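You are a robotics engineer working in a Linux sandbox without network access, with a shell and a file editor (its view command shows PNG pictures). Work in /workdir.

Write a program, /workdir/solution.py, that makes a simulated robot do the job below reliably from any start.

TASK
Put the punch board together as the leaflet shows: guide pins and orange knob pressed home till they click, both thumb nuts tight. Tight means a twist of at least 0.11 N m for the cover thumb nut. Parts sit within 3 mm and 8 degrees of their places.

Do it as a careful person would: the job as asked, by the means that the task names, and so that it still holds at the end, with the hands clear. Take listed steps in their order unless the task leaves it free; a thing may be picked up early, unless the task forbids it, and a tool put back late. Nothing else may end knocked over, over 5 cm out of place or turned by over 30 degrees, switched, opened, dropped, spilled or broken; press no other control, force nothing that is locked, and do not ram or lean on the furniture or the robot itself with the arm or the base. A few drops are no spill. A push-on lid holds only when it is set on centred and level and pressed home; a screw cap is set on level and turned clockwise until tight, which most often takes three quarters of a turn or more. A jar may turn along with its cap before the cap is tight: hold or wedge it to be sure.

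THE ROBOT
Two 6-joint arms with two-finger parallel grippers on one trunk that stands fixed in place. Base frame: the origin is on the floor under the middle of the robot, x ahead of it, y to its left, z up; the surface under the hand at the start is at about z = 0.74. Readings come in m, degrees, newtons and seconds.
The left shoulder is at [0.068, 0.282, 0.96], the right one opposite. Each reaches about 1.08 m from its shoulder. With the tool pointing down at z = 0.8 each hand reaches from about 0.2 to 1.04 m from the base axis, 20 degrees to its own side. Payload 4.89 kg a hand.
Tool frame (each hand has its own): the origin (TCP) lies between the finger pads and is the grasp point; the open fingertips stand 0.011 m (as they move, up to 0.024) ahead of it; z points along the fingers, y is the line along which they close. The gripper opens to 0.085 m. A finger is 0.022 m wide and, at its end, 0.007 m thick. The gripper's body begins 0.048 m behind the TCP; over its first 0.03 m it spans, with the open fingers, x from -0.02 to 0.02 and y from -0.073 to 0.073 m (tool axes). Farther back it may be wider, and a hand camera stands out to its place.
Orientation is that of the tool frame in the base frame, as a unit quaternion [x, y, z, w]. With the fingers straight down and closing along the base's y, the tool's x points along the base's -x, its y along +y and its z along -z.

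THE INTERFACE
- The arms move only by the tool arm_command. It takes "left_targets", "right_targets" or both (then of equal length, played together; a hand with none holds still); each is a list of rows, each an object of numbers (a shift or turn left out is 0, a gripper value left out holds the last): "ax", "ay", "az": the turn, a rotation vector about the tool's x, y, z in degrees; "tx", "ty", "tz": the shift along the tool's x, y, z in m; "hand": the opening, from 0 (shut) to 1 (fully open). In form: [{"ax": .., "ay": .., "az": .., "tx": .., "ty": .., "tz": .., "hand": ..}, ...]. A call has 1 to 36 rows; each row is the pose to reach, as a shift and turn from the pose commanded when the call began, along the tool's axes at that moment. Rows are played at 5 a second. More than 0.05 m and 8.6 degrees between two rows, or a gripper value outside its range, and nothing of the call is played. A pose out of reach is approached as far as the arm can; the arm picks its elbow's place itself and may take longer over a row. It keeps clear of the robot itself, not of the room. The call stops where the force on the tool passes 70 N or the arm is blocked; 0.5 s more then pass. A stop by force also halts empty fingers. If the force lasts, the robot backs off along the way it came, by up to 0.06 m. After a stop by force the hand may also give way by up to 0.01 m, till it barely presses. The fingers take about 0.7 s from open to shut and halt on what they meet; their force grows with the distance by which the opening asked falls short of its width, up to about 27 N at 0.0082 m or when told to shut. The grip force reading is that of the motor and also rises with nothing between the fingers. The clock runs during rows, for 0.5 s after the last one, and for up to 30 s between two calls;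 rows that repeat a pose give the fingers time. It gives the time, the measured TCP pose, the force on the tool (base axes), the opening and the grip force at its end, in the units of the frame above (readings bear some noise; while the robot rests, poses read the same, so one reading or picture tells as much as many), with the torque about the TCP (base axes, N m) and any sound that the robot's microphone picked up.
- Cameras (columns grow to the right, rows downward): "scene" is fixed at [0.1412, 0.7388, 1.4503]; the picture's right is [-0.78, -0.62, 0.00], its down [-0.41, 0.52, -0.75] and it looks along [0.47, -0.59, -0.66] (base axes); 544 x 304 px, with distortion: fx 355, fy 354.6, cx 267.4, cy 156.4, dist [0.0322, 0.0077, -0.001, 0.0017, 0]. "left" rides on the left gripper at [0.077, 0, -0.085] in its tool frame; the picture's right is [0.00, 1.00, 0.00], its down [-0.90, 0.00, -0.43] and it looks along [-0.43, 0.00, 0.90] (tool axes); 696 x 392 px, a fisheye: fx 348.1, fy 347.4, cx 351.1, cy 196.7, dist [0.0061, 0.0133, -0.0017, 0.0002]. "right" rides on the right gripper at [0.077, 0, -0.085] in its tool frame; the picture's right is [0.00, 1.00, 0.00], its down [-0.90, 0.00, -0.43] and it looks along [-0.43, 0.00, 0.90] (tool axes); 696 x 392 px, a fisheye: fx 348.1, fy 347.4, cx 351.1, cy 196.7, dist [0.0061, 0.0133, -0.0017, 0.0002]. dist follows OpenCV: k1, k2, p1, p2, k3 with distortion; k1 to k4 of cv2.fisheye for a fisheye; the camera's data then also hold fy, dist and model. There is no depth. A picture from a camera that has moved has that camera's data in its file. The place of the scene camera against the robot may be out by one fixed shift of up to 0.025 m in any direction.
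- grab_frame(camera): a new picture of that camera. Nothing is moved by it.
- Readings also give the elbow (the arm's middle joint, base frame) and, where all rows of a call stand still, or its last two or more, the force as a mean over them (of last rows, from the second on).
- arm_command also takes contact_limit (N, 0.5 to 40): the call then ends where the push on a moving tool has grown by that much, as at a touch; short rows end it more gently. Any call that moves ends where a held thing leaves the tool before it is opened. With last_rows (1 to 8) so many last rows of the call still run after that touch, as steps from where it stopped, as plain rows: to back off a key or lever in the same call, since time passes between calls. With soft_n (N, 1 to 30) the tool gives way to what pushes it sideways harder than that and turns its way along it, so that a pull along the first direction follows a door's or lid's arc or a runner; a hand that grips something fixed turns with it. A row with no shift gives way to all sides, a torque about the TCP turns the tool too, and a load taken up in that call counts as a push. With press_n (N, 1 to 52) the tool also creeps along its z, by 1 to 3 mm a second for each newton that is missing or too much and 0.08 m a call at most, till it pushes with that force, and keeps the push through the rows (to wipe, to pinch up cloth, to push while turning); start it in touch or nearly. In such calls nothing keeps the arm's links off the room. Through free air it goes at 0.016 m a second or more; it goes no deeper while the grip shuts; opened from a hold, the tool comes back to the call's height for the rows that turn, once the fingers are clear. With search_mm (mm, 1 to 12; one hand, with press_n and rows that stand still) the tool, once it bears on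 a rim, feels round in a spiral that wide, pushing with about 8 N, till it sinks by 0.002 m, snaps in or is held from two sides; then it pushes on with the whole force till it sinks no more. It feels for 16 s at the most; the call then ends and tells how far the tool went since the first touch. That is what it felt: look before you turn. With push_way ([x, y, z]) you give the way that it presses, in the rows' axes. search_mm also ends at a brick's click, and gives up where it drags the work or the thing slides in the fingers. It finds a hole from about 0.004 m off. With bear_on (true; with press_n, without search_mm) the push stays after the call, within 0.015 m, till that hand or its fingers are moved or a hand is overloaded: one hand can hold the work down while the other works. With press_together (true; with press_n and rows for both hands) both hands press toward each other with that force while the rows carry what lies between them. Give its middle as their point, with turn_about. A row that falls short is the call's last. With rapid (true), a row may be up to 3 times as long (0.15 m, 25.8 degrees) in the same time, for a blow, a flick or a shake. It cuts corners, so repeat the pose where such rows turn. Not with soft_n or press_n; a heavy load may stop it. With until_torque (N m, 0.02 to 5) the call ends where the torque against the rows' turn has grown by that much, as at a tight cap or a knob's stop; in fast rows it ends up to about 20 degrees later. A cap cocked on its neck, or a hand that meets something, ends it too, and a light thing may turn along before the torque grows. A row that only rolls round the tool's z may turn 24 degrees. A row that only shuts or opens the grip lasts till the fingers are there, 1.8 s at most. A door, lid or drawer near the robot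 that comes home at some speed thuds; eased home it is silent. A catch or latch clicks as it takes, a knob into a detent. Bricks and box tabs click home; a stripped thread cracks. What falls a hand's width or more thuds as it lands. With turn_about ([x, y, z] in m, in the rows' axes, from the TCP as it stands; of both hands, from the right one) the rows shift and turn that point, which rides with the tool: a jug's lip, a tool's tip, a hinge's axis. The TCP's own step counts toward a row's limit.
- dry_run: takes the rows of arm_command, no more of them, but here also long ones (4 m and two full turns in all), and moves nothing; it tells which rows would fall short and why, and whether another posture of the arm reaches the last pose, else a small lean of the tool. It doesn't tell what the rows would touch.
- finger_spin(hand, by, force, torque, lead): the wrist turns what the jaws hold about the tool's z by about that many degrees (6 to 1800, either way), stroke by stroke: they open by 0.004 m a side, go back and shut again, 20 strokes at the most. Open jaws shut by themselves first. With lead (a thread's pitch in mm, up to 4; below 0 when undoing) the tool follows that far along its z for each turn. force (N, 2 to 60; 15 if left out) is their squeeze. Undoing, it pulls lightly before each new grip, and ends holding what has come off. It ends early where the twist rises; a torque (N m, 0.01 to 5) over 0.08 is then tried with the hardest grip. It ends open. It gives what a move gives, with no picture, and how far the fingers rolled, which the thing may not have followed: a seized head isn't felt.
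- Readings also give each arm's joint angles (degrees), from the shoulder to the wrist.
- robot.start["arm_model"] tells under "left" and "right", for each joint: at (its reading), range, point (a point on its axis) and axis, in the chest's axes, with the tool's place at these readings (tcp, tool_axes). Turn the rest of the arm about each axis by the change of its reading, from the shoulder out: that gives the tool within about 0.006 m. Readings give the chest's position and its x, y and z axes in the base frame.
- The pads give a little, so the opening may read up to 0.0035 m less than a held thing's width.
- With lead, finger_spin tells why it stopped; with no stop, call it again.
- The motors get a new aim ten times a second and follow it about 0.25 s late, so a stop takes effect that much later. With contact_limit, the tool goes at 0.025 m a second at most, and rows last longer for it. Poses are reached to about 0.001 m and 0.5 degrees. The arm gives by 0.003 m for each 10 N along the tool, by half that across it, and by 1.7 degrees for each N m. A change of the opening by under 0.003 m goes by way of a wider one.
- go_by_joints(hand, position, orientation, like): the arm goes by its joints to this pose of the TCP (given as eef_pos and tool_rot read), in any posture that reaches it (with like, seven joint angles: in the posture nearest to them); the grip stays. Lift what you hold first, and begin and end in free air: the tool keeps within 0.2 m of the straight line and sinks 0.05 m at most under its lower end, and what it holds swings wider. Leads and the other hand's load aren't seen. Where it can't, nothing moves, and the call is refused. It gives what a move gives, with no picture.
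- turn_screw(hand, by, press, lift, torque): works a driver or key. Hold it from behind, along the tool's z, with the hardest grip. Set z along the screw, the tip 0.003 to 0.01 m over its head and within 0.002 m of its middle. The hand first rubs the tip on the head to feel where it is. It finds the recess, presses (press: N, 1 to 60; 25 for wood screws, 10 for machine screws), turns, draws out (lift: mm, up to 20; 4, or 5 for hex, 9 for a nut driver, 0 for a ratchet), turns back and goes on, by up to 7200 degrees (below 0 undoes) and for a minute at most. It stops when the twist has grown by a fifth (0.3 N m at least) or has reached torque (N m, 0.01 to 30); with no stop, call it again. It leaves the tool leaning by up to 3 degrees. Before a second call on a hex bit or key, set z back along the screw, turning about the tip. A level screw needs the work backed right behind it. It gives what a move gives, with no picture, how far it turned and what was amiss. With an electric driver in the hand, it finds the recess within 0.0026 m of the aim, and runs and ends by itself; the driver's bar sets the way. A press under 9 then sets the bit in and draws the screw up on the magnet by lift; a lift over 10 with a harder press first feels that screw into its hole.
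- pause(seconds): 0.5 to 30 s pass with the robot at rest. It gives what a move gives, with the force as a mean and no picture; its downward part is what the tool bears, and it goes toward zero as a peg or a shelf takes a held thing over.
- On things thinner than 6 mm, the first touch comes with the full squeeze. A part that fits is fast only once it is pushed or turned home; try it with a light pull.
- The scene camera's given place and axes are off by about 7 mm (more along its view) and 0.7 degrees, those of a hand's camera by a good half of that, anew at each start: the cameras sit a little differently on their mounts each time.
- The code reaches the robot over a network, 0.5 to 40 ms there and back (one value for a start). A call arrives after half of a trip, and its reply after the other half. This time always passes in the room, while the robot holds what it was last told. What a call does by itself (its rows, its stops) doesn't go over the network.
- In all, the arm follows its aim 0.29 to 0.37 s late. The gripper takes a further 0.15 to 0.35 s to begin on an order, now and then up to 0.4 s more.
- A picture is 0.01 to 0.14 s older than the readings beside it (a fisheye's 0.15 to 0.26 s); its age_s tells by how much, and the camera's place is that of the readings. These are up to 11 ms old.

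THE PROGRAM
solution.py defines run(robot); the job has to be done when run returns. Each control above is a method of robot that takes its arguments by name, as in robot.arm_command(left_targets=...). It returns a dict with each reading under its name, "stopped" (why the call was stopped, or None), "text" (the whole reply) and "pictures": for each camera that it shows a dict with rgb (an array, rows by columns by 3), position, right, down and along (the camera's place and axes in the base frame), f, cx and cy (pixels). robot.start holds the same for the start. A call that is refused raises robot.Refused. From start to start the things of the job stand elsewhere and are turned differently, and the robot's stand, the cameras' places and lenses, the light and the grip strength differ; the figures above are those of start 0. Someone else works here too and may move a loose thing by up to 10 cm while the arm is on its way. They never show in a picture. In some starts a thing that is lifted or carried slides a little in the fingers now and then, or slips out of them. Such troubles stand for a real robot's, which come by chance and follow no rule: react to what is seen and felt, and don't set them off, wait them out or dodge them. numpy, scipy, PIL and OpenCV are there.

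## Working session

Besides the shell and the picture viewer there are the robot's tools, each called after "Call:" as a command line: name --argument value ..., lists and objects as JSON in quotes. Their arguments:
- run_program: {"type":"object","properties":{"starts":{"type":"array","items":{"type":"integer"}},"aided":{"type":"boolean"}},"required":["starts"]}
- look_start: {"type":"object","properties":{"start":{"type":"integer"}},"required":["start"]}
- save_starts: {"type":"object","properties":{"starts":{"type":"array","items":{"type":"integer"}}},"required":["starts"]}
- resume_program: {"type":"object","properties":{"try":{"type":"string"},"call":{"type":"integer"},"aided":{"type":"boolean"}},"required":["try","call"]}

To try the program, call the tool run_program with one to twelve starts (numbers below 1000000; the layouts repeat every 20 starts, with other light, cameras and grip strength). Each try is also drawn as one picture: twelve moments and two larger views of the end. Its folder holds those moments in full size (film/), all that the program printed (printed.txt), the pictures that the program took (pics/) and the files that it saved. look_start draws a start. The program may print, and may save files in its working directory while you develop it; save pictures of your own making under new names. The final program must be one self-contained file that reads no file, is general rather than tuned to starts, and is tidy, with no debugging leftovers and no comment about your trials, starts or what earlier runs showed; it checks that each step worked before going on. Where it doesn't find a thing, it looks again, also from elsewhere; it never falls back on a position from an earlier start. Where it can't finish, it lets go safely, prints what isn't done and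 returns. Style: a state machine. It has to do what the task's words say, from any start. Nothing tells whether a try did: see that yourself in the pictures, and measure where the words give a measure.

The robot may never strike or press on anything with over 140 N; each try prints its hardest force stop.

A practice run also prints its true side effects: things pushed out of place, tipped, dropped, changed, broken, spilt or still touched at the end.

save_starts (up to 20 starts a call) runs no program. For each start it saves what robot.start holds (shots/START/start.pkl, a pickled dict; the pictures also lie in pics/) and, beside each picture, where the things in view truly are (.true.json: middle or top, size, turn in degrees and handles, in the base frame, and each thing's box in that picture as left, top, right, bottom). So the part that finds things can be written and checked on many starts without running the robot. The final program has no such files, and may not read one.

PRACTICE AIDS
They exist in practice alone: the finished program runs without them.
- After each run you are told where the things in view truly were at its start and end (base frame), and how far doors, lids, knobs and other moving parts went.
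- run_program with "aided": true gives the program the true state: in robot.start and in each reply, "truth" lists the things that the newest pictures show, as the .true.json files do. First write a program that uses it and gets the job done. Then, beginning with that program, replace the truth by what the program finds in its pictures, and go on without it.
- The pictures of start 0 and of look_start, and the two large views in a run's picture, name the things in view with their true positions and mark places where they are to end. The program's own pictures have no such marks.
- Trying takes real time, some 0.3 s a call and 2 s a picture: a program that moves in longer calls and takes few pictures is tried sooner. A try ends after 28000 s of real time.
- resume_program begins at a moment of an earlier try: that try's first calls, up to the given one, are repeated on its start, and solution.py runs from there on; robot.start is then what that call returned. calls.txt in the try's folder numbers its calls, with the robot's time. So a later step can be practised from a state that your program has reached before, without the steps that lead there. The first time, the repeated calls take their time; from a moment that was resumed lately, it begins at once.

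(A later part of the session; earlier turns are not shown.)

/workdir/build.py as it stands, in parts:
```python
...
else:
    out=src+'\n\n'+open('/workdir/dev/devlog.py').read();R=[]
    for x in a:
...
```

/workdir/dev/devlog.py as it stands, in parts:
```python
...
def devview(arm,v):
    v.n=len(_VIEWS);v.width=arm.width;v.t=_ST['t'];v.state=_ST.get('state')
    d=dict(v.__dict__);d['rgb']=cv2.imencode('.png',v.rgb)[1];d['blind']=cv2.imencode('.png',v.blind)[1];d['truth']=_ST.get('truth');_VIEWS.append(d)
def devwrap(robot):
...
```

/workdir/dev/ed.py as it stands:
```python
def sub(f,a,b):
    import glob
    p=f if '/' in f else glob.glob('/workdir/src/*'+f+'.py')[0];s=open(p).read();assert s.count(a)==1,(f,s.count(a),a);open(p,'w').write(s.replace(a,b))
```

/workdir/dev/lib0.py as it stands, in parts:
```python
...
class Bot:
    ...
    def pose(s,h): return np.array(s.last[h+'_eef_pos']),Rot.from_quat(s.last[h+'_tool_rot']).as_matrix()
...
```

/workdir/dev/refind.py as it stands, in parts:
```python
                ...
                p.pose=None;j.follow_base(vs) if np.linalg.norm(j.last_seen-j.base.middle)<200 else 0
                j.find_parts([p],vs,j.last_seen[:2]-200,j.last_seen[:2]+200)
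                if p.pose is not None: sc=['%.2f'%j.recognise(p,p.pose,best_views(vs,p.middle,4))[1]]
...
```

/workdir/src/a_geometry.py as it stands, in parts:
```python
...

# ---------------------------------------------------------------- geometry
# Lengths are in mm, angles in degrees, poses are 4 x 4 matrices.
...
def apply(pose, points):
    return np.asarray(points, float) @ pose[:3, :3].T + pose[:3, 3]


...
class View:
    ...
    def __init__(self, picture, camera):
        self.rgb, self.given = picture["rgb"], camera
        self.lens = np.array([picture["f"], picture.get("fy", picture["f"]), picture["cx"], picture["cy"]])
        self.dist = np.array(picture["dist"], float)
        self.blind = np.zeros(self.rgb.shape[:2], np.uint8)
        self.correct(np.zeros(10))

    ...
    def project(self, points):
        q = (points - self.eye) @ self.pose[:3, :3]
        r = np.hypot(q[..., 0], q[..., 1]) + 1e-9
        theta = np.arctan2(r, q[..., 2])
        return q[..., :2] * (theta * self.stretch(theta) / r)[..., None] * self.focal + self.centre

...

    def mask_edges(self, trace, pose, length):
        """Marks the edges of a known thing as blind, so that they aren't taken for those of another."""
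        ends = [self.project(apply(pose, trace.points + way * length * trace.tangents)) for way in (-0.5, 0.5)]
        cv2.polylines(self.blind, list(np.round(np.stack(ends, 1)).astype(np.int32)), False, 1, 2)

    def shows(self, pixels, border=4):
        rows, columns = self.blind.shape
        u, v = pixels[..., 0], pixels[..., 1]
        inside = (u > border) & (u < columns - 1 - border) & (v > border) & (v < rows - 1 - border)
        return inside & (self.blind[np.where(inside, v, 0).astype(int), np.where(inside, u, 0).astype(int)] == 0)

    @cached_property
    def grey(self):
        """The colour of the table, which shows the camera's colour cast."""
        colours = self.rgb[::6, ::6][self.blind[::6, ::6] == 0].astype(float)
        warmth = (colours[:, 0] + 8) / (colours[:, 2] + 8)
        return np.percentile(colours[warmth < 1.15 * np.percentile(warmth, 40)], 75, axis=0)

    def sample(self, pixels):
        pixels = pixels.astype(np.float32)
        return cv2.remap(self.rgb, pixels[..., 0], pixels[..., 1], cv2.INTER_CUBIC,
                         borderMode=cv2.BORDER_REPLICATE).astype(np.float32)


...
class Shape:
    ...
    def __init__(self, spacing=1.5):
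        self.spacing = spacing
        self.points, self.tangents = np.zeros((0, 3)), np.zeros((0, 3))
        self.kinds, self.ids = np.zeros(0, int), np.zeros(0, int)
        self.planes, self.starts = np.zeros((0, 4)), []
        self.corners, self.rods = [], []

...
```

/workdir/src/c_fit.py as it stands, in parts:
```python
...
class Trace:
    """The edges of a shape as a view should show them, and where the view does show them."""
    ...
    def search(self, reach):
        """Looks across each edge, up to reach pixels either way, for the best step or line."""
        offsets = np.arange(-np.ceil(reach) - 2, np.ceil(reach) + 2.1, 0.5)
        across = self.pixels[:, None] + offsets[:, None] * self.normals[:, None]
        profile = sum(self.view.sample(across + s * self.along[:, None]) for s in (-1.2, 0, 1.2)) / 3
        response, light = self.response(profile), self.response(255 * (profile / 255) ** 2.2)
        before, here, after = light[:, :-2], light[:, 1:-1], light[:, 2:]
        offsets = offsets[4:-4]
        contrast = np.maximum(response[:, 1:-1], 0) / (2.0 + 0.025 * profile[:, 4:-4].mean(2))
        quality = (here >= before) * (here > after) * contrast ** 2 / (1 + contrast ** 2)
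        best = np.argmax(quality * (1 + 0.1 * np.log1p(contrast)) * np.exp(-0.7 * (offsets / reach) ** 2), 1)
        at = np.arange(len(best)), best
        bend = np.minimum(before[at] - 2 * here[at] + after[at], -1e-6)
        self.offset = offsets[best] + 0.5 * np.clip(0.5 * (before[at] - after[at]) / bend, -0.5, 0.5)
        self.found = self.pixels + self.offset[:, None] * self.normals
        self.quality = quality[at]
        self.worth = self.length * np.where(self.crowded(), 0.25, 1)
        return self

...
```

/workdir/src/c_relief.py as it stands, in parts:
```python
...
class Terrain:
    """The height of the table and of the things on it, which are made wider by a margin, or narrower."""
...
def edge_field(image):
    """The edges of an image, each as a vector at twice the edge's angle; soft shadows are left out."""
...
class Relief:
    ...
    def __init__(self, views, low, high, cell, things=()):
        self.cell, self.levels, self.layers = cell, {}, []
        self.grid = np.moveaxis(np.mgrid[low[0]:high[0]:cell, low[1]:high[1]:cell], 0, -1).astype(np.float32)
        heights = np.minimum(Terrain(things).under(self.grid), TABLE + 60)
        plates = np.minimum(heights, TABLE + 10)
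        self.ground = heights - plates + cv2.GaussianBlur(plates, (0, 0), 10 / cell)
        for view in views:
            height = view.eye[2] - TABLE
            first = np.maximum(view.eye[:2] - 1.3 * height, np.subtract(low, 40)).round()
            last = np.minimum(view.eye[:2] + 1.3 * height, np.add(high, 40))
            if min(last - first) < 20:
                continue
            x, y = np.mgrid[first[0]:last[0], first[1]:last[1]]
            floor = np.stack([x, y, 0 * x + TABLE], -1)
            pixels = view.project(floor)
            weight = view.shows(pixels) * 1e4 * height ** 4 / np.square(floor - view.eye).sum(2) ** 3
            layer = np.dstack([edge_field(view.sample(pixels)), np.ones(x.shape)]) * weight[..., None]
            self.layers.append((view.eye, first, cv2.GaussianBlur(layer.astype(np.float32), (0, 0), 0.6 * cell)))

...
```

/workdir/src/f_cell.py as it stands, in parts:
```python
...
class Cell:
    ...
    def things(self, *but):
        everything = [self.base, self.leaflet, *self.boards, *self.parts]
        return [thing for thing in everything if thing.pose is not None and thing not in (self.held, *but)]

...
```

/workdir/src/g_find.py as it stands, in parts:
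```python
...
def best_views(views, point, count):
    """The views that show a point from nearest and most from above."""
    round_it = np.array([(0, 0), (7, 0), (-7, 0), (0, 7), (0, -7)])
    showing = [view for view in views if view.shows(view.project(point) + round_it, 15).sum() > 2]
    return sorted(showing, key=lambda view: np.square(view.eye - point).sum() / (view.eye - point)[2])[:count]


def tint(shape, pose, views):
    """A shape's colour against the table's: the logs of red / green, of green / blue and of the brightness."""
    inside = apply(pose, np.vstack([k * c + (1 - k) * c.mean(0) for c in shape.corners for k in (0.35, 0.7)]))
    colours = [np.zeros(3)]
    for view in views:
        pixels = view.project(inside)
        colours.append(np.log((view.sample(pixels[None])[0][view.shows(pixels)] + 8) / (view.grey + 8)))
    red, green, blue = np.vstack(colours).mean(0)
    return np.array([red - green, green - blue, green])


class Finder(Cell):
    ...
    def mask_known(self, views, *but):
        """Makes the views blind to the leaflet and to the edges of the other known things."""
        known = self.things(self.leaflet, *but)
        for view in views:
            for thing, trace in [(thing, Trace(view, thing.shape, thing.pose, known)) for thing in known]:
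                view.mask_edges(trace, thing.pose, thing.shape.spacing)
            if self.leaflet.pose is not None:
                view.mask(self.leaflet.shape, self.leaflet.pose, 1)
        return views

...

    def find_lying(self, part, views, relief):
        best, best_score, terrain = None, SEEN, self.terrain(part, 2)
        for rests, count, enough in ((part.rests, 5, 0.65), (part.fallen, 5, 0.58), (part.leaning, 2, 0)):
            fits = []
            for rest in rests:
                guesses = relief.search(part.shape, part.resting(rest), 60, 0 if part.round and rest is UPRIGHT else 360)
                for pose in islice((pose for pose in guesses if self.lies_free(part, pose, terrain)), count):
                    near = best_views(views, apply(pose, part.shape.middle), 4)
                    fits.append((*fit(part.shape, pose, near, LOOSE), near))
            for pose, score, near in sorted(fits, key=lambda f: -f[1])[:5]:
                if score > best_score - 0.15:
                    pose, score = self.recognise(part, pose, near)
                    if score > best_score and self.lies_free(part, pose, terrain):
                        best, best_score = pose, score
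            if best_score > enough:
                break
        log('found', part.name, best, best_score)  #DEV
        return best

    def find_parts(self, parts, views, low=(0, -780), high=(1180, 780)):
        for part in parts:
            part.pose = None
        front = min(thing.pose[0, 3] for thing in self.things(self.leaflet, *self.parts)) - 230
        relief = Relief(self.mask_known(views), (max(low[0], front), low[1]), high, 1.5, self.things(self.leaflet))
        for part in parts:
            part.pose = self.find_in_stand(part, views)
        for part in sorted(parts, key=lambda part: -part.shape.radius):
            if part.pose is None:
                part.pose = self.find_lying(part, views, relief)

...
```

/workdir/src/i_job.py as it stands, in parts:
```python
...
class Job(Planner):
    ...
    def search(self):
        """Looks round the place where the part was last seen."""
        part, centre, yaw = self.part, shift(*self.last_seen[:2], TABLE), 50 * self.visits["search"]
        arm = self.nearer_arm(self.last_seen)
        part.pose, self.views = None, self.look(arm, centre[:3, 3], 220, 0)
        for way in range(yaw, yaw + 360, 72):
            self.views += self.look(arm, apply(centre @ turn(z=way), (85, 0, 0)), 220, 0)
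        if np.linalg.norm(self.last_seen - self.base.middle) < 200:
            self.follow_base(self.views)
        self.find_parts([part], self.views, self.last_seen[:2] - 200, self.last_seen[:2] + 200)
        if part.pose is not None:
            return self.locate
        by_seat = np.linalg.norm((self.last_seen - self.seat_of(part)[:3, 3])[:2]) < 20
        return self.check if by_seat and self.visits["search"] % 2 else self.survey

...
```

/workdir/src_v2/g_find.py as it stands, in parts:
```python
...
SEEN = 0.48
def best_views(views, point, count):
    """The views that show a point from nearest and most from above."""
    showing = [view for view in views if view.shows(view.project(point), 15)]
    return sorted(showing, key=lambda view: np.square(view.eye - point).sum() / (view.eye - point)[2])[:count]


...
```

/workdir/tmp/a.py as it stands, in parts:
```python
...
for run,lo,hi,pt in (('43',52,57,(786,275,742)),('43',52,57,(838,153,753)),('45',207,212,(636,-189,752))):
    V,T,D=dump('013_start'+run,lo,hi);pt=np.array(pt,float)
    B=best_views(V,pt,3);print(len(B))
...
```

View /workdir/tmp/a.png

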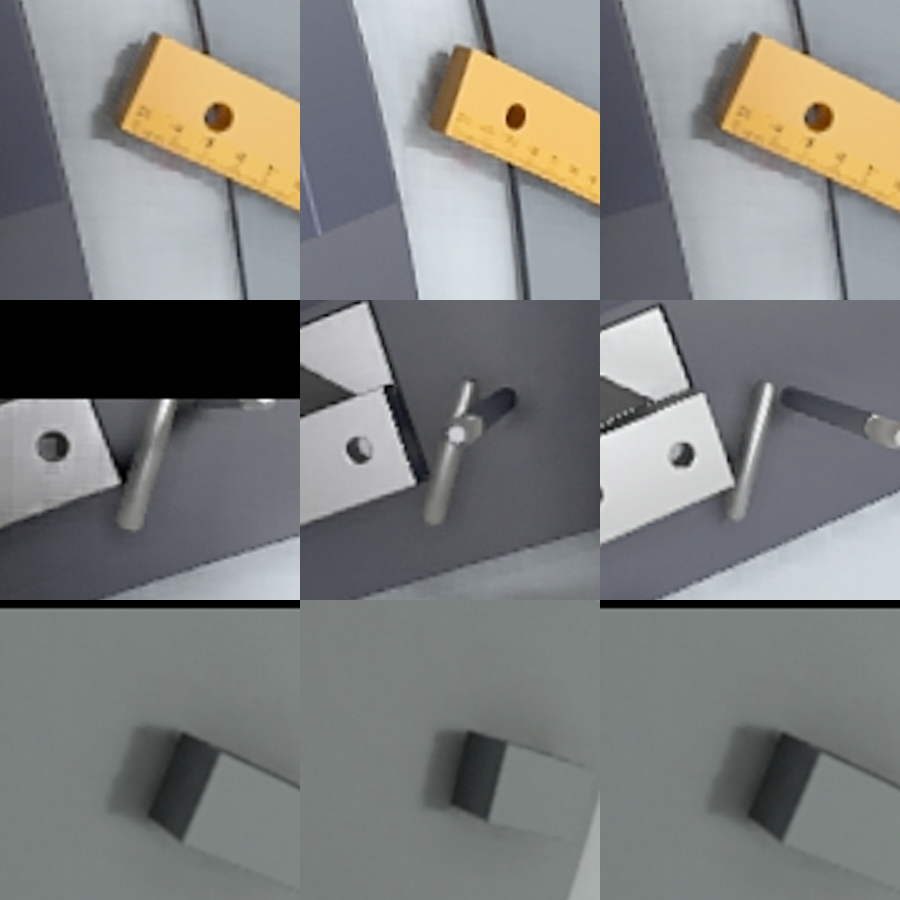

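```bash
cd /workdir && cat > tmp/e.py <<'E'
exec(open('dev/ed.py').read())
sub('geometry','''    def mask_edges(self, trace, pose, length):
        """Marks the edges of a known thing as blind, so that they aren't taken for those of another."""
        ends = [self.project(apply(pose, trace.points + way * length * trace.tangents)) for way in (-0.5, 0.5)]
        cv2.polylines(self.blind, list(np.round(np.stack(ends, 1)).astype(np.int32)), False, 1, 2)
''','''    def explain(self, points, strokes):
        """Marks the edges of a known thing, so that they count little as those of another."""
        ends = self.project(np.stack([points - strokes / 2, points + strokes / 2], 1))
        cv2.polylines(self.novelty, list(np.round(ends).astype(np.int32)), False, 0.35, 2)
''')
sub('geometry','''        self.blind = np.zeros(self.rgb.shape[:2], np.uint8)
''','''        self.blind = np.zeros(self.rgb.shape[:2], np.uint8)
''')
sub('geometry','''    @cached_property
    def grey(self):''','''    @cached_property
    def novelty(self):
        return np.ones(self.blind.shape, np.float32)

    @cached_property
    def grey(self):''')
sub('geometry','''    def sample(self, pixels):
        pixels = pixels.astype(np.float32)
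        return cv2.remap(self.rgb, pixels[..., 0], pixels[..., 1], cv2.INTER_CUBIC,
                         borderMode=cv2.BORDER_REPLICATE).astype(np.float32)
''','''
def sample(image, pixels):
    columns, rows = np.moveaxis(pixels.astype(np.float32), -1, 0)
    return cv2.remap(image, columns, rows, cv2.INTER_CUBIC, borderMode=cv2.BORDER_REPLICATE).astype(np.float32)
''')
sub('c_fit','self.view.sample(across + s','sample(self.view.rgb, across + s')
sub('c_fit','self.quality = quality[at]','self.quality = quality[at] * sample(self.view.novelty, self.found[None])[0]')
sub('relief','''            layer = np.dstack([edge_field(view.sample(pixels)), np.ones(x.shape)]) * weight[..., None]
''','''            edges = edge_field(sample(view.rgb, pixels)) * sample(view.novelty, pixels)[..., None] ** 2
            layer = np.dstack([edges, np.ones(x.shape)]) * weight[..., None]
''')
sub('relief','Terrain(things).under','Terrain(things, -3).under')
sub('find','view.sample(pixels[None])','sample(view.rgb, pixels[None])')
sub('find','''    round_it = np.array([(0, 0), (7, 0), (-7, 0), (0, 7), (0, -7)])
    showing = [view for view in views if view.shows(view.project(point) + round_it, 15).sum() > 2]
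''','''    showing = [view for view in views if view.shows(view.project(point), 15)]
''')
sub('find','''        """Makes the views blind to the leaflet and to the edges of the other known things."""
        known = self.things(self.leaflet, *but)
        for view in views:
            for thing, trace in [(thing, Trace(view, thing.shape, thing.pose, known)) for thing in known]:
                view.mask_edges(trace, thing.pose, thing.shape.spacing)
''','''        """Marks the leaflet and the edges of the other known things in the views."""
        known = self.things(self.leaflet, *but)
        for view in views:
            for thing in known:
                trace, stroke = Trace(view, thing.shape, thing.pose, known), thing.shape.stroke
                view.explain(apply(thing.pose, trace.points), stroke * trace.tangents @ thing.pose[:3, :3].T)
''')
sub('geometry','''        self.spacing = spacing
''','''        self.spacing = self.stroke = spacing
''')
sub('find','''    def find_lying(self, part, views, relief):
        best, best_score, terrain = None, SEEN, self.terrain(part, 2)
        for rests, count, enough in ((part.rests, 5, 0.65), (part.fallen, 5, 0.58), (part.leaning, 2, 0)):
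''','''    def find_lying(self, part, views, relief, enough):
        """The part's best pose anywhere. Less usual ways to lie are tried till the fit is good enough."""
        best, best_score, terrain = None, SEEN, self.terrain(part, 2)
        for rests, count in ((part.rests, 10), (part.fallen, 5), (part.leaning, 4 if part.round else 1)):
''')
sub('find','''    def find_parts(self, parts, views, low=(0, -780), high=(1180, 780)):''','''    def find_parts(self, parts, views, low=(0, -780), high=(1180, 780), enough=0.58):''')
sub('find','self.find_lying(part, views, relief)','self.find_lying(part, views, relief, enough)')
sub('find','key=lambda f: -f[1])[:5]:','key=lambda f: -f[1])[:6]:')
sub('job','self.last_seen[:2] + 200)','self.last_seen[:2] + 200, 0.7)')
sub('dev/refind.py','j.last_seen[:2]+200)','j.last_seen[:2]+200,.7)')
sub('dev/devlog.py',"d['truth']=_ST.get('truth')","d['truth']=_ST.get('truth');d.pop('novelty',0)")
E
python3 tmp/e.py; (python3 dev/refind.py search 013_start41 013_start43 013_start46 013_start49 > tmp/o0 2>&1 & python3 dev/refind.py search 013_start45 013_start48 013_start53 > tmp/o1 2>&1; wait); cat tmp/o0 tmp/o1; (python3 dev/refind.py locate 013_start41 013_start43 013_start46 013_start49 > tmp/o0 2>&1 & python3 dev/refind.py locate 013_start45 013_start48 013_start53 013_start51 > tmp/o1 2>&1; wait); cat tmp/o0 tmp/o1 | sed 's/013_start//; s/array//; s/.true.,//' | grep -v "fence\|die b\|cover"
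```

```text
013_start41 45 left guide pin tilt 1 0.69 ('true', 0, array([-0.3, -0.4,  0.7])) 4s
013_start41 146 orange knob tilt 0 0.60 ('true', 0, array([-0.2,  0.2,  0.3])) 5s
013_start43 52 left guide pin tilt 99 0.51 ('true', 90, array([  52.4, -122.2,    7.7])) 6s
013_start43 63 left guide pin tilt 88 0.59 ('true', 90, array([ 0.9,  2.1, -1.2])) 7s
013_start43 80 left guide pin tilt 80 0.64 ('true', 90, array([151.3,  66.8,  -2.9])) 5s
013_start43 87 left guide pin tilt 88 0.65 ('true', 90, array([0.1, 0.4, 0.1])) 6s
013_start46 39 die block tilt 0 0.83 ('true', 0, array([-0.2, -0.2,  1.1])) 3s
013_start46 87 notch punch tilt 35 0.80 ('true', 35, array([-0.4, -0.2,  0.1])) 3s
013_start46 94 notch punch tilt 34 0.80 ('true', 35, array([-0.5,  0.2,  0.3])) 3s
013_start49 92 notch punch tilt 35 0.75 ('true', 36, array([ 0.1, -0.2,  0.8])) 3s
013_start45 65 left spring NONE ('true', 0, array([ 193.7,  215.9, -126.6])) 4s
013_start45 102 left spring tilt 93 0.70 ('true', 90, array([-0.3,  0.1,  1.1])) 2s
013_start45 207 right spring tilt 37 0.48 ('true', 180, array([ 21.5, 316.7,  15.4])) 6s
013_start45 214 right spring NONE ('true', 180, array([ 35. , 316.6,  14.6])) 5s
013_start45 221 right spring tilt 88 0.49 ('true', 180, array([-262.5,  295.7,   23.5])) 4s
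013_start45 227 right spring NONE ('true', 180, array([-367.1,  166.3,   17.8])) 1s
013_start48 92 left spring tilt 92 0.80 ('true', 90, array([-0.4,  0.1,  0.9])) 2s
013_start48 131 left spring tilt 84 0.64 ('true', 90, array([0. , 0.6, 0.2])) 4s
013_start53 49 left guide pin tilt 91 0.66 ('true', 90, array([ 0.4, -0.2, -0.3])) 3s
41 41 left guide pin tilt 0 0.48 True ( 0, ([  0.1,   0. , -11.4])) 0s
41 50 left guide pin tilt 0 0.70 True ( 0, ([-0.1, -0.4,  0.6])) 0s
41 57 right guide pin tilt 0 0.46 True ( 0, ([  0.2,   0.3, -11.4])) 0s
41 64 left spring tilt 0 0.71 True ( 0, ([-0.5,  0.2,  0.4])) 1s
41 71 right spring tilt 0 0.54 True ( 0, ([-0.6, -0.2,  0.4])) 1s
41 78 notch punch tilt 36 0.69 True ( 36, ([ 0.3,  0.5, -0.3])) 1s
41 89 notch punch tilt 36 0.80 True ( 36, ([-0.2,  0.2, -0.3])) 0s
41 100 notch punch tilt 36 0.76 True ( 36, ([ 0.3, -0.5, -0.3])) 1s
41 128 left thumb nut tilt 0 0.60 True ( 0, ([ 0.3,  0.2, -0. ])) 0s
41 135 right thumb nut tilt 0 0.62 True ( 0, ([ 0.3, -0.3, -0. ])) 0s
41 142 orange knob tilt 0 0.58 True ( 0, ([-0.1, -0.3,  0.5])) 0s
41 151 orange knob tilt 0 0.64 True ( 0, ([0.2, 0.2, 0.5])) 0s
41 158 stylus tilt 0 0.65 False ( 0, ([0. , 0. , 1.2])) 0s
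43 41 left guide pin tilt 0 0.47 True ( 0, ([ -0. ,  -0.4, -11.3])) 0s
43 50 left guide pin tilt 0 0.24 True ( 90, ([  7.6,  20.6, -24.7])) 0s
43 57 left guide pin tilt 90 0.00 True ( 90, ([-143.7,  163.3,   10. ])) 0s
43 59 left guide pin tilt 90 0.00 True ( 90, ([-132.5,  167.2,   10. ])) 0s
43 61 left guide pin tilt 90 0.00 True ( 90, ([-131. ,  166.9,   10. ])) 0s
43 68 left guide pin tilt 89 0.68 True ( 90, ([-0.2, -0. ,  0. ])) 0s
43 70 left guide pin tilt 90 0.25 True ( 90, ([-0.7,  1.5,  0. ])) 0s
43 72 left guide pin tilt 62 0.54 False ( 90, ([-2.1,  0.6,  5.3])) 0s
43 74 left guide pin tilt 89 0.67 True ( 90, ([-0.3,  0.1,  0. ])) 0s
43 76 left guide pin tilt 90 0.32 True ( 90, ([-0.6,  1.2,  0. ])) 0s
43 78 left guide pin tilt 90 0.56 True ( 90, ([1.5, 3. , 0. ])) 0s
43 85 left guide pin tilt 0 0.18 True ( 90, ([135.4, -68.3, -15.3])) 0s
43 92 left guide pin tilt 90 0.56 True ( 90, ([0.1, 1. , 0. ])) 0s
43 94 left guide pin tilt 67 0.45 False ( 90, ([-3.9, -0.5,  7.1])) 0s
46 51 left guide pin tilt 0 0.49 True ( 0, ([ -0.2,  -0.3, -11.3])) 0s
46 58 right guide pin tilt 0 0.46 True ( 0, ([  0.3,  -0.4, -11.3])) 0s
46 65 left spring tilt 0 0.75 True ( 0, ([0. , 0.5, 0.4])) 1s
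46 75 right spring tilt 0 0.69 True ( 0, ([ 0.3, -0.4,  0.4])) 1s
46 83 notch punch tilt 36 0.78 True ( 36, ([ 0.2,  0.1, -0.3])) 1s
46 92 notch punch tilt 89 0.13 True ( 35, ([133.6, -89.1, -14.4])) 0s
49 41 left guide pin tilt 5 0.49 False ( 0, ([ 1. , -0.1,  1.3])) 0s
49 48 right guide pin tilt 0 0.47 True ( 0, ([ -0.4,   0.1, -11.4])) 0s
49 55 left spring tilt 0 0.75 True ( 0, ([ 0.4, -0.4,  0.4])) 1s
49 62 right spring tilt 0 0.66 True ( 0, ([-0.5, -0.6,  0.4])) 1s
49 71 notch punch tilt 36 0.75 True ( 36, ([ 0.5, -0.2, -0.3])) 0s
49 83 notch punch tilt 8 0.55 False ( 8, ([ 0.2, -0.5,  1. ])) 0s
49 90 notch punch tilt 0 0.20 True ( 36, ([ 2.5,  1.8, -6.8])) 0s
49 97 notch punch tilt 36 0.74 True ( 36, ([ 0.2, -0.3, -0.3])) 0s
49 108 notch punch tilt 36 0.76 True ( 36, ([-0.1,  0.8, -0.3])) 0s
45 47 left guide pin tilt 0 0.41 True ( 0, ([  0.1,   0.2, -11.3])) 0s
45 54 right guide pin tilt 5 0.43 False ( 0, ([0.6, 0. , 1.3])) 0s
45 61 left spring tilt 0 0.53 True ( 0, ([-0.3,  0.8,  0.4])) 1s
45 88 left spring tilt 90 0.55 True ( 0, ([-2.5,  1. ,  1.2])) 1s
45 100 left spring tilt 90 0.10 True ( 90, ([-13.8,  18. ,   0.2])) 1s
45 125 left spring tilt 90 0.63 True ( 90, ([-0.2,  0.1,  0.2])) 1s
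45 205 right spring tilt 90 0.31 True ( 180, ([-104.9,  483.4,   15.2])) 1s
45 212 right spring tilt 90 0.24 True ( 180, ([ 35.7, 316. ,  15.2])) 1s
45 219 right spring tilt 89 0.00 True ( 180, ([-173.5,  345.7,  -19.6])) 1s
45 226 right spring tilt 0 0.00 True ( 180, ([-367.1,  166.3,   20.4])) 0s
48 41 left guide pin tilt 0 0.46 True ( 0, ([ -0.3,   0.3, -11.4])) 0s
48 48 right guide pin tilt 5 0.48 False ( 0, ([ 1. , -0.9,  2. ])) 0s
48 58 right guide pin tilt 0 0.22 True ( 65, ([-10. ,  -0. , -17.6])) 0s
48 67 right guide pin tilt 10 0.47 False ( 90, ([-10.3,   0.5,   9.3])) 0s
48 69 right guide pin tilt 20 0.42 False ( 90, ([-10.5,   0.2,   9. ])) 0s
48 71 right guide pin tilt 44 0.46 False ( 90, ([-4.2,  0.7,  7.5])) 0s
48 73 right guide pin tilt 68 0.38 False ( 90, ([-0.9,  0.1,  3.2])) 0s
48 78 right guide pin tilt 90 0.59 True ( 90, ([0.4, 0.2, 0. ])) 0s
48 85 left spring tilt 89 0.69 True ( 90, ([-0.4, -0.2,  0.2])) 1s
48 90 left spring tilt 89 0.13 True ( 90, ([-21. ,  11.7,   0.2])) 1s
48 97 left spring tilt 89 0.56 True ( 90, ([0.3, 0.1, 0.2])) 1s
48 99 left spring tilt 90 0.61 True ( 90, ([-0.5,  0.4,  0.2])) 1s
48 101 left spring tilt 90 0.63 True ( 90, ([-0.5,  0.4,  0.2])) 1s
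48 103 left spring tilt 90 0.55 True ( 90, ([0.4, 0.1, 0.2])) 1s
48 114 left spring tilt 89 0.51 True ( 90, ([ 0.6, -2.8,  0.2])) 1s
48 117 left spring tilt 89 0.52 True ( 90, ([ 0.6, -2.7,  0.2])) 1s
48 120 left spring tilt 90 0.50 True ( 90, ([0. , 0.4, 0.2])) 1s
48 129 left spring tilt 90 0.27 True ( 90, ([-10.1,   2.1,   0.9])) 1s
48 154 left spring tilt 0 0.60 True ( 0, ([-0. ,  0.3,  0.4])) 1s
53 41 left guide pin tilt 0 0.49 True ( 0, ([  0. ,   0. , -11.4])) 0s
53 47 left guide pin tilt 0 0.24 True ( 90, ([ 10.4,  -0.8, -15.4])) 0s
53 54 left guide pin tilt 90 0.77 True ( 90, ([-0.2, -0. , -0. ])) 0s
53 64 left guide pin tilt 32 0.49 False ( 90, ([ 6.5, -0.1,  4. ])) 0s
53 66 left guide pin tilt 51 0.38 False ( 90, ([ 3. , -0. ,  8.1])) 0s
53 68 left guide pin tilt 62 0.33 False ( 90, ([2.7, 2.5, 6.5])) 0s
53 70 left guide pin tilt 80 0.57 False ( 90, ([ 0.1, -0.3,  2.4])) 0s
53 72 left guide pin tilt 89 0.62 True ( 90, ([-0.4,  0.3,  0.6])) 0s
53 74 left guide pin tilt 73 0.61 False ( 90, ([-0.9,  1.3,  3.4])) 0s
53 76 left guide pin tilt 89 0.63 True ( 90, ([0.1, 0.4, 0.6])) 0s
53 78 left guide pin tilt 82 0.64 False ( 90, ([0.5, 0.3, 1.3])) 0s
51 41 left guide pin tilt 0 0.47 True ( 0, ([ -0.1,   0.1, -11.3])) 0s
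51 48 right guide pin tilt 0 0.44 True ( 0, ([  0.5,  -0. , -11.3])) 0s
51 55 left spring tilt 0 0.59 True ( 0, ([-0.2, -0.3,  0.4])) 1s
51 63 right spring tilt 0 0.68 True ( 0, ([-0.1,  0. ,  0.4])) 1s
51 70 notch punch tilt 36 0.66 True ( 36, ([ 0.8, -0.1, -0.3])) 0s
51 98 left thumb nut tilt 0 0.65 True ( 0, ([ 0.2, -0.2,  0. ])) 0s
51 105 right thumb nut tilt 0 0.55 True ( 0, ([-0.1,  0.4, -0. ])) 0s
51 112 orange knob tilt 0 0.59 True ( 0, ([0.2, 0.2, 0.5])) 0s
51 119 stylus tilt 0 0.58 False ( 0, ([-0.1,  0.6,  0.8])) 0s
```

```bash
cd /workdir && ls && wc -l src/* && cat build.py && cat src/a_geometry.py
```

```text
build.py
dev
pics
runs
shots
solution.py
src
src_v1
src_v2
start0
tmp
  269 src/a_geometry.py
  116 src/b_shapes.py
  123 src/c_fit.py
   94 src/c_relief.py
  137 src/d_arm.py
  154 src/e_parts.py
  124 src/f_cell.py
  183 src/g_find.py
  124 src/h_plan.py
  459 src/i_job.py
 1783 total
"""build.py [final] | [RUN:CALL ...] [extra.py]"""
import sys,glob,pickle,re
src=''.join(open(f).read() for f in sorted(glob.glob('/workdir/src/*.py')))
a=sys.argv[1:]
if a and a[0]=='final': out=''.join(l for l in src.splitlines(True) if '#DEV' not in l)
else:
    out=src+'\n\n'+open('/workdir/dev/devlog.py').read();R=[]
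    for x in a:
        if ':' in x:
            run,n=x.split(':');S=pickle.load(open(f'/workdir/runs/{run}/dump.pkl','rb'))['snaps'];s=[s for s in S if s['n']==int(n)][-1]
            t=[float(l.split()[1]) for l in open(f'/workdir/runs/{run}/calls.txt') if l.split()[0]==n][0]
            print(s['state'],s['part'],t);R.append((t,s))
    if R: out+='_RESUME=%r\n'%pickle.dumps(R)
    if a and a[-1].endswith('.py'): out+=open(a[-1]).read()
open('/workdir/solution.py','w').write(out);compile(out,'s','exec')
import re
from collections import Counter, namedtuple
from functools import cache, cached_property
from itertools import islice, product

import cv2
import numpy as np
from scipy import ndimage
from scipy.spatial import cKDTree
from scipy.spatial.transform import Rotation

# ---------------------------------------------------------------- geometry
# Lengths are in mm, angles in degrees, poses are 4 x 4 matrices.

UP = np.array([0.0, 0.0, 1.0])


def shift(x=0.0, y=0.0, z=0.0):
    pose = np.eye(4)
    pose[:3, 3] = x, y, z
    return pose


def turn(x=0.0, y=0.0, z=0.0):
    pose = np.eye(4)
    pose[:3, :3] = cv2.Rodrigues(np.radians([x, y, z]))[0]
    return pose


def inv(pose):
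    out = np.eye(4)
    out[:3, :3] = pose[:3, :3].T
    out[:3, 3] = -pose[:3, :3].T @ pose[:3, 3]
    return out


def apply(pose, points):
    return np.asarray(points, float) @ pose[:3, :3].T + pose[:3, 3]


def placed(pose, position):
    out = pose.copy()
    out[:3, 3] = position
    return out


def nudge(step):
    return shift(*step[:3]) @ turn(*step[3:6])


def turn_of(pose):
    return Rotation.from_matrix(pose[:3, :3]).as_rotvec(degrees=True)


def gap(a, b):
    """The distance and the angle between two poses."""
    return np.linalg.norm(a[:3, 3] - b[:3, 3]), np.linalg.norm(turn_of(inv(a) @ b))


def unit(vectors):
    return vectors / (np.linalg.norm(vectors, axis=-1, keepdims=True) + 1e-12)


def angle(a, b):
    return np.degrees(np.arccos(np.clip(unit(a) @ unit(b), -1, 1)))


def heading(vector):
    return np.degrees(np.arctan2(vector[1], vector[0]))


def about(point, motion):
    return shift(*point) @ motion @ shift(*-np.asarray(point))


def wrap(degrees):
    return (degrees + 180) % 360 - 180


def swing(a, b):
    """The shortest turn that brings direction a to direction b."""
    return turn(*unit(np.cross(a, b)) * angle(a, b))


class View:
    """A picture, with the pose and the lens of its camera."""

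    def __init__(self, picture, camera):
        self.rgb, self.given = picture["rgb"], camera
        self.lens = np.array([picture["f"], picture.get("fy", picture["f"]), picture["cx"], picture["cy"]])
        self.dist = np.array(picture["dist"], float)
        self.blind = np.zeros(self.rgb.shape[:2], np.uint8)
        self.correct(np.zeros(10))

    def correct(self, mount):
        """Takes over a calibration: shift, turn, focal length, centre and distortion."""
        self.pose = self.given @ nudge(mount)
        self.eye = self.pose[:3, 3]
        self.focal = self.lens[:2] * (1 + mount[6] / 100)
        self.centre = self.lens[2:] + mount[7:9]
        self.k = self.dist[:4] + [mount[9] / 100, 0, 0, 0]

    def stretch(self, theta):
        t, k = theta * theta, self.k
        return 1 + t * (k[0] + t * (k[1] + t * (k[2] + t * k[3])))

    def project(self, points):
        q = (points - self.eye) @ self.pose[:3, :3]
        r = np.hypot(q[..., 0], q[..., 1]) + 1e-9
        theta = np.arctan2(r, q[..., 2])
        return q[..., :2] * (theta * self.stretch(theta) / r)[..., None] * self.focal + self.centre

    def rays(self, pixels):
        m = (pixels - self.centre) / self.focal
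        bent = theta = np.hypot(m[..., 0], m[..., 1]) + 1e-9
        for _ in range(8):
            theta = bent / self.stretch(theta)
        q = np.concatenate([m * (np.sin(theta) / bent)[..., None], np.cos(theta)[..., None]], -1)
        return q @ self.pose[:3, :3].T

    def on_level(self, pixels, z):
        rays = self.rays(pixels)
        return self.eye + rays * ((z - self.eye[2]) / np.minimum(rays[..., 2], -1e-3))[..., None]

    def mask(self, shape, pose, border):
        """Marks the part of the picture that a shape covers as blind."""
        for corners in shape.corners:
            points = np.array([k * corners[:, None] + (1 - k) * corners for k in (0.25, 0.5)]).reshape(-1, 3)
            hull = cv2.convexHull(np.round(self.project(apply(pose, points))).astype(np.int32))
            cv2.fillConvexPoly(self.blind, hull, 1)
            cv2.polylines(self.blind, [hull], True, 1, border)

    def explain(self, points, strokes):
        """Marks the edges of a known thing, so that they count little as those of another."""
        ends = self.project(np.stack([points - strokes / 2, points + strokes / 2], 1))
        cv2.polylines(self.novelty, list(np.round(ends).astype(np.int32)), False, 0.35, 2)

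    def shows(self, pixels, border=4):
        rows, columns = self.blind.shape
        u, v = pixels[..., 0], pixels[..., 1]
        inside = (u > border) & (u < columns - 1 - border) & (v > border) & (v < rows - 1 - border)
        return inside & (self.blind[np.where(inside, v, 0).astype(int), np.where(inside, u, 0).astype(int)] == 0)

    @cached_property
    def novelty(self):
        return np.ones(self.blind.shape, np.float32)

    @cached_property
    def grey(self):
        """The colour of the table, which shows the camera's colour cast."""
        colours = self.rgb[::6, ::6][self.blind[::6, ::6] == 0].astype(float)
        warmth = (colours[:, 0] + 8) / (colours[:, 2] + 8)
        return np.percentile(colours[warmth < 1.15 * np.percentile(warmth, 40)], 75, axis=0)


def sample(image, pixels):
    columns, rows = np.moveaxis(pixels.astype(np.float32), -1, 0)
    return cv2.remap(image, columns, rows, cv2.INTER_CUBIC, borderMode=cv2.BORDER_REPLICATE).astype(np.float32)


STEP, LIGHT_LINE, DARK_LINE = 0, 1, -1


class Shape:
    """A thing's form: convex solids, and points along the edges that a picture shows of it."""

    def __init__(self, spacing=1.5):
        self.spacing = self.stroke = spacing
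        self.points, self.tangents = np.zeros((0, 3)), np.zeros((0, 3))
        self.kinds, self.ids = np.zeros(0, int), np.zeros(0, int)
        self.planes, self.starts = np.zeros((0, 4)), []
        self.corners, self.rods = [], []

    def add(self, points, tangents, kind):
        self.ids = np.append(self.ids, [len(self.points)] * len(points))
        self.kinds = np.append(self.kinds, [kind] * len(points))
        self.points = np.vstack([self.points, points])
        self.tangents = np.vstack([self.tangents, np.broadcast_to(tangents, points.shape)])
        return self

    def spread(self, length, least=2):
        count = max(least, int(length / self.spacing + 0.618))
        return (np.arange(count) + 0.5) / count

    def line(self, a, b, kind=STEP):
        a, b = np.array(a, float), np.array(b, float)
        return self.add(a + np.outer(self.spread(np.linalg.norm(b - a)), b - a), unit(b - a), kind)

    def outline(self, polygon, z):
        for a, b in zip(polygon, polygon[1:] + polygon[:1]):
            self.line((*a, z), (*b, z))
        return self

    def ring(self, x, y, z, radius, kind=STEP):
        a = 2 * np.pi * self.spread(2 * np.pi * radius, 16)
        c, s = np.cos(a), np.sin(a)
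        return self.add(np.c_[x + radius * c, y + radius * s, z + 0 * a], np.c_[-s, c, 0 * a], kind)

    def solid(self, polygon, low, high):
        """An upright prism over a convex, anticlockwise polygon."""
        p = np.array(polygon, float)
        normals = unit((np.roll(p, -1, 0) - p) @ [[0, -1], [1, 0]])
        sides = np.c_[normals, np.zeros(len(p)), (normals * p).sum(1)]
        self.starts.append(len(self.planes))
        self.planes = np.vstack([self.planes, sides, [0, 0, 1, high], [0, 0, -1, -low]])
        self.corners.append(np.array([(*xy, z) for xy in p for z in (low, high)]))
        return self

    def frame(self, polygon, low, high):
        for xy in polygon:
            self.line((*xy, low), (*xy, high))
        return self.outline(polygon, low).outline(polygon, high)

    def prism(self, polygon, low, high):
        return self.solid(polygon, low, high).frame(polygon, low, high)

    def rod(self, x, y, radius, low, high, rims=True):
        a = np.arange(12) * np.pi / 6
        self.rods.append((x, y, radius, low + (high - low) * self.spread(high - low)))
        if rims:
            self.ring(x, y, low, radius).ring(x, y, high, radius)
        return self.solid(np.c_[x + radius * np.cos(a), y + radius * np.sin(a)], low, high)

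    def hides(self, points, eye, margin=-0.05):
        """Which of the points lie behind the solids, seen from the eye."""
        room = self.planes[:, 3] + margin - points @ self.planes[:, :3].T
        rate = (eye - points) @ self.planes[:, :3].T + 1e-9
        enter = np.maximum.reduceat(np.where(rate < 0, room / rate, 0), self.starts, 1)
        leave = np.minimum.reduceat(np.where(rate > 0, room / rate, 1), self.starts, 1)
        return (enter < leave).any(1)

    def distances(self, points):
        """About how far each point is from each solid; below 0 inside."""
        return np.maximum.reduceat(points @ self.planes[:, :3].T - self.planes[:, 3], self.starts, 1)

    @cached_property
    def skin(self):
        sides = [(x + radius * np.cos(a), y + radius * np.sin(a), z)
                 for x, y, radius, heights in self.rods for z in heights[::2] for a in np.arange(6) * np.pi / 3]
        return np.vstack([self.points, *self.corners, *sides])

    @cached_property
    def middle(self):
        return (self.skin.min(0) + self.skin.max(0)) / 2

    @cached_property
    def radius(self):
        return np.linalg.norm(self.skin - self.middle, axis=1).max()

    def edges(self, eye):
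        """The edge points in sight of the eye, with their tangents, kinds and edge numbers."""
        parts = [(self.points, self.tangents, self.kinds, self.ids)]
        for x, y, radius, heights in self.rods:
            towards = np.arctan2(eye[1] - y, eye[0] - x)
            half = np.arccos(min(1.0, radius / (np.hypot(eye[0] - x, eye[1] - y) + 1e-9)))
            for a in (towards - half, towards + half) if half > 0.8 else ():
                foot = np.array([x + radius * np.cos(a), y + radius * np.sin(a), 0])
                n = len(heights)
                parts.append((foot + np.outer(heights, UP), np.tile(UP, (n, 1)),
                              np.full(n, STEP), np.full(n, -len(parts))))
        parts = [np.concatenate(column) for column in zip(*parts)]
        seen = ~self.hides(parts[0], eye)
        return [column[seen] for column in parts]


def box(x0, x1, y0, y1):
    return [(x0, y0), (x1, y0), (x1, y1), (x0, y1)]
```

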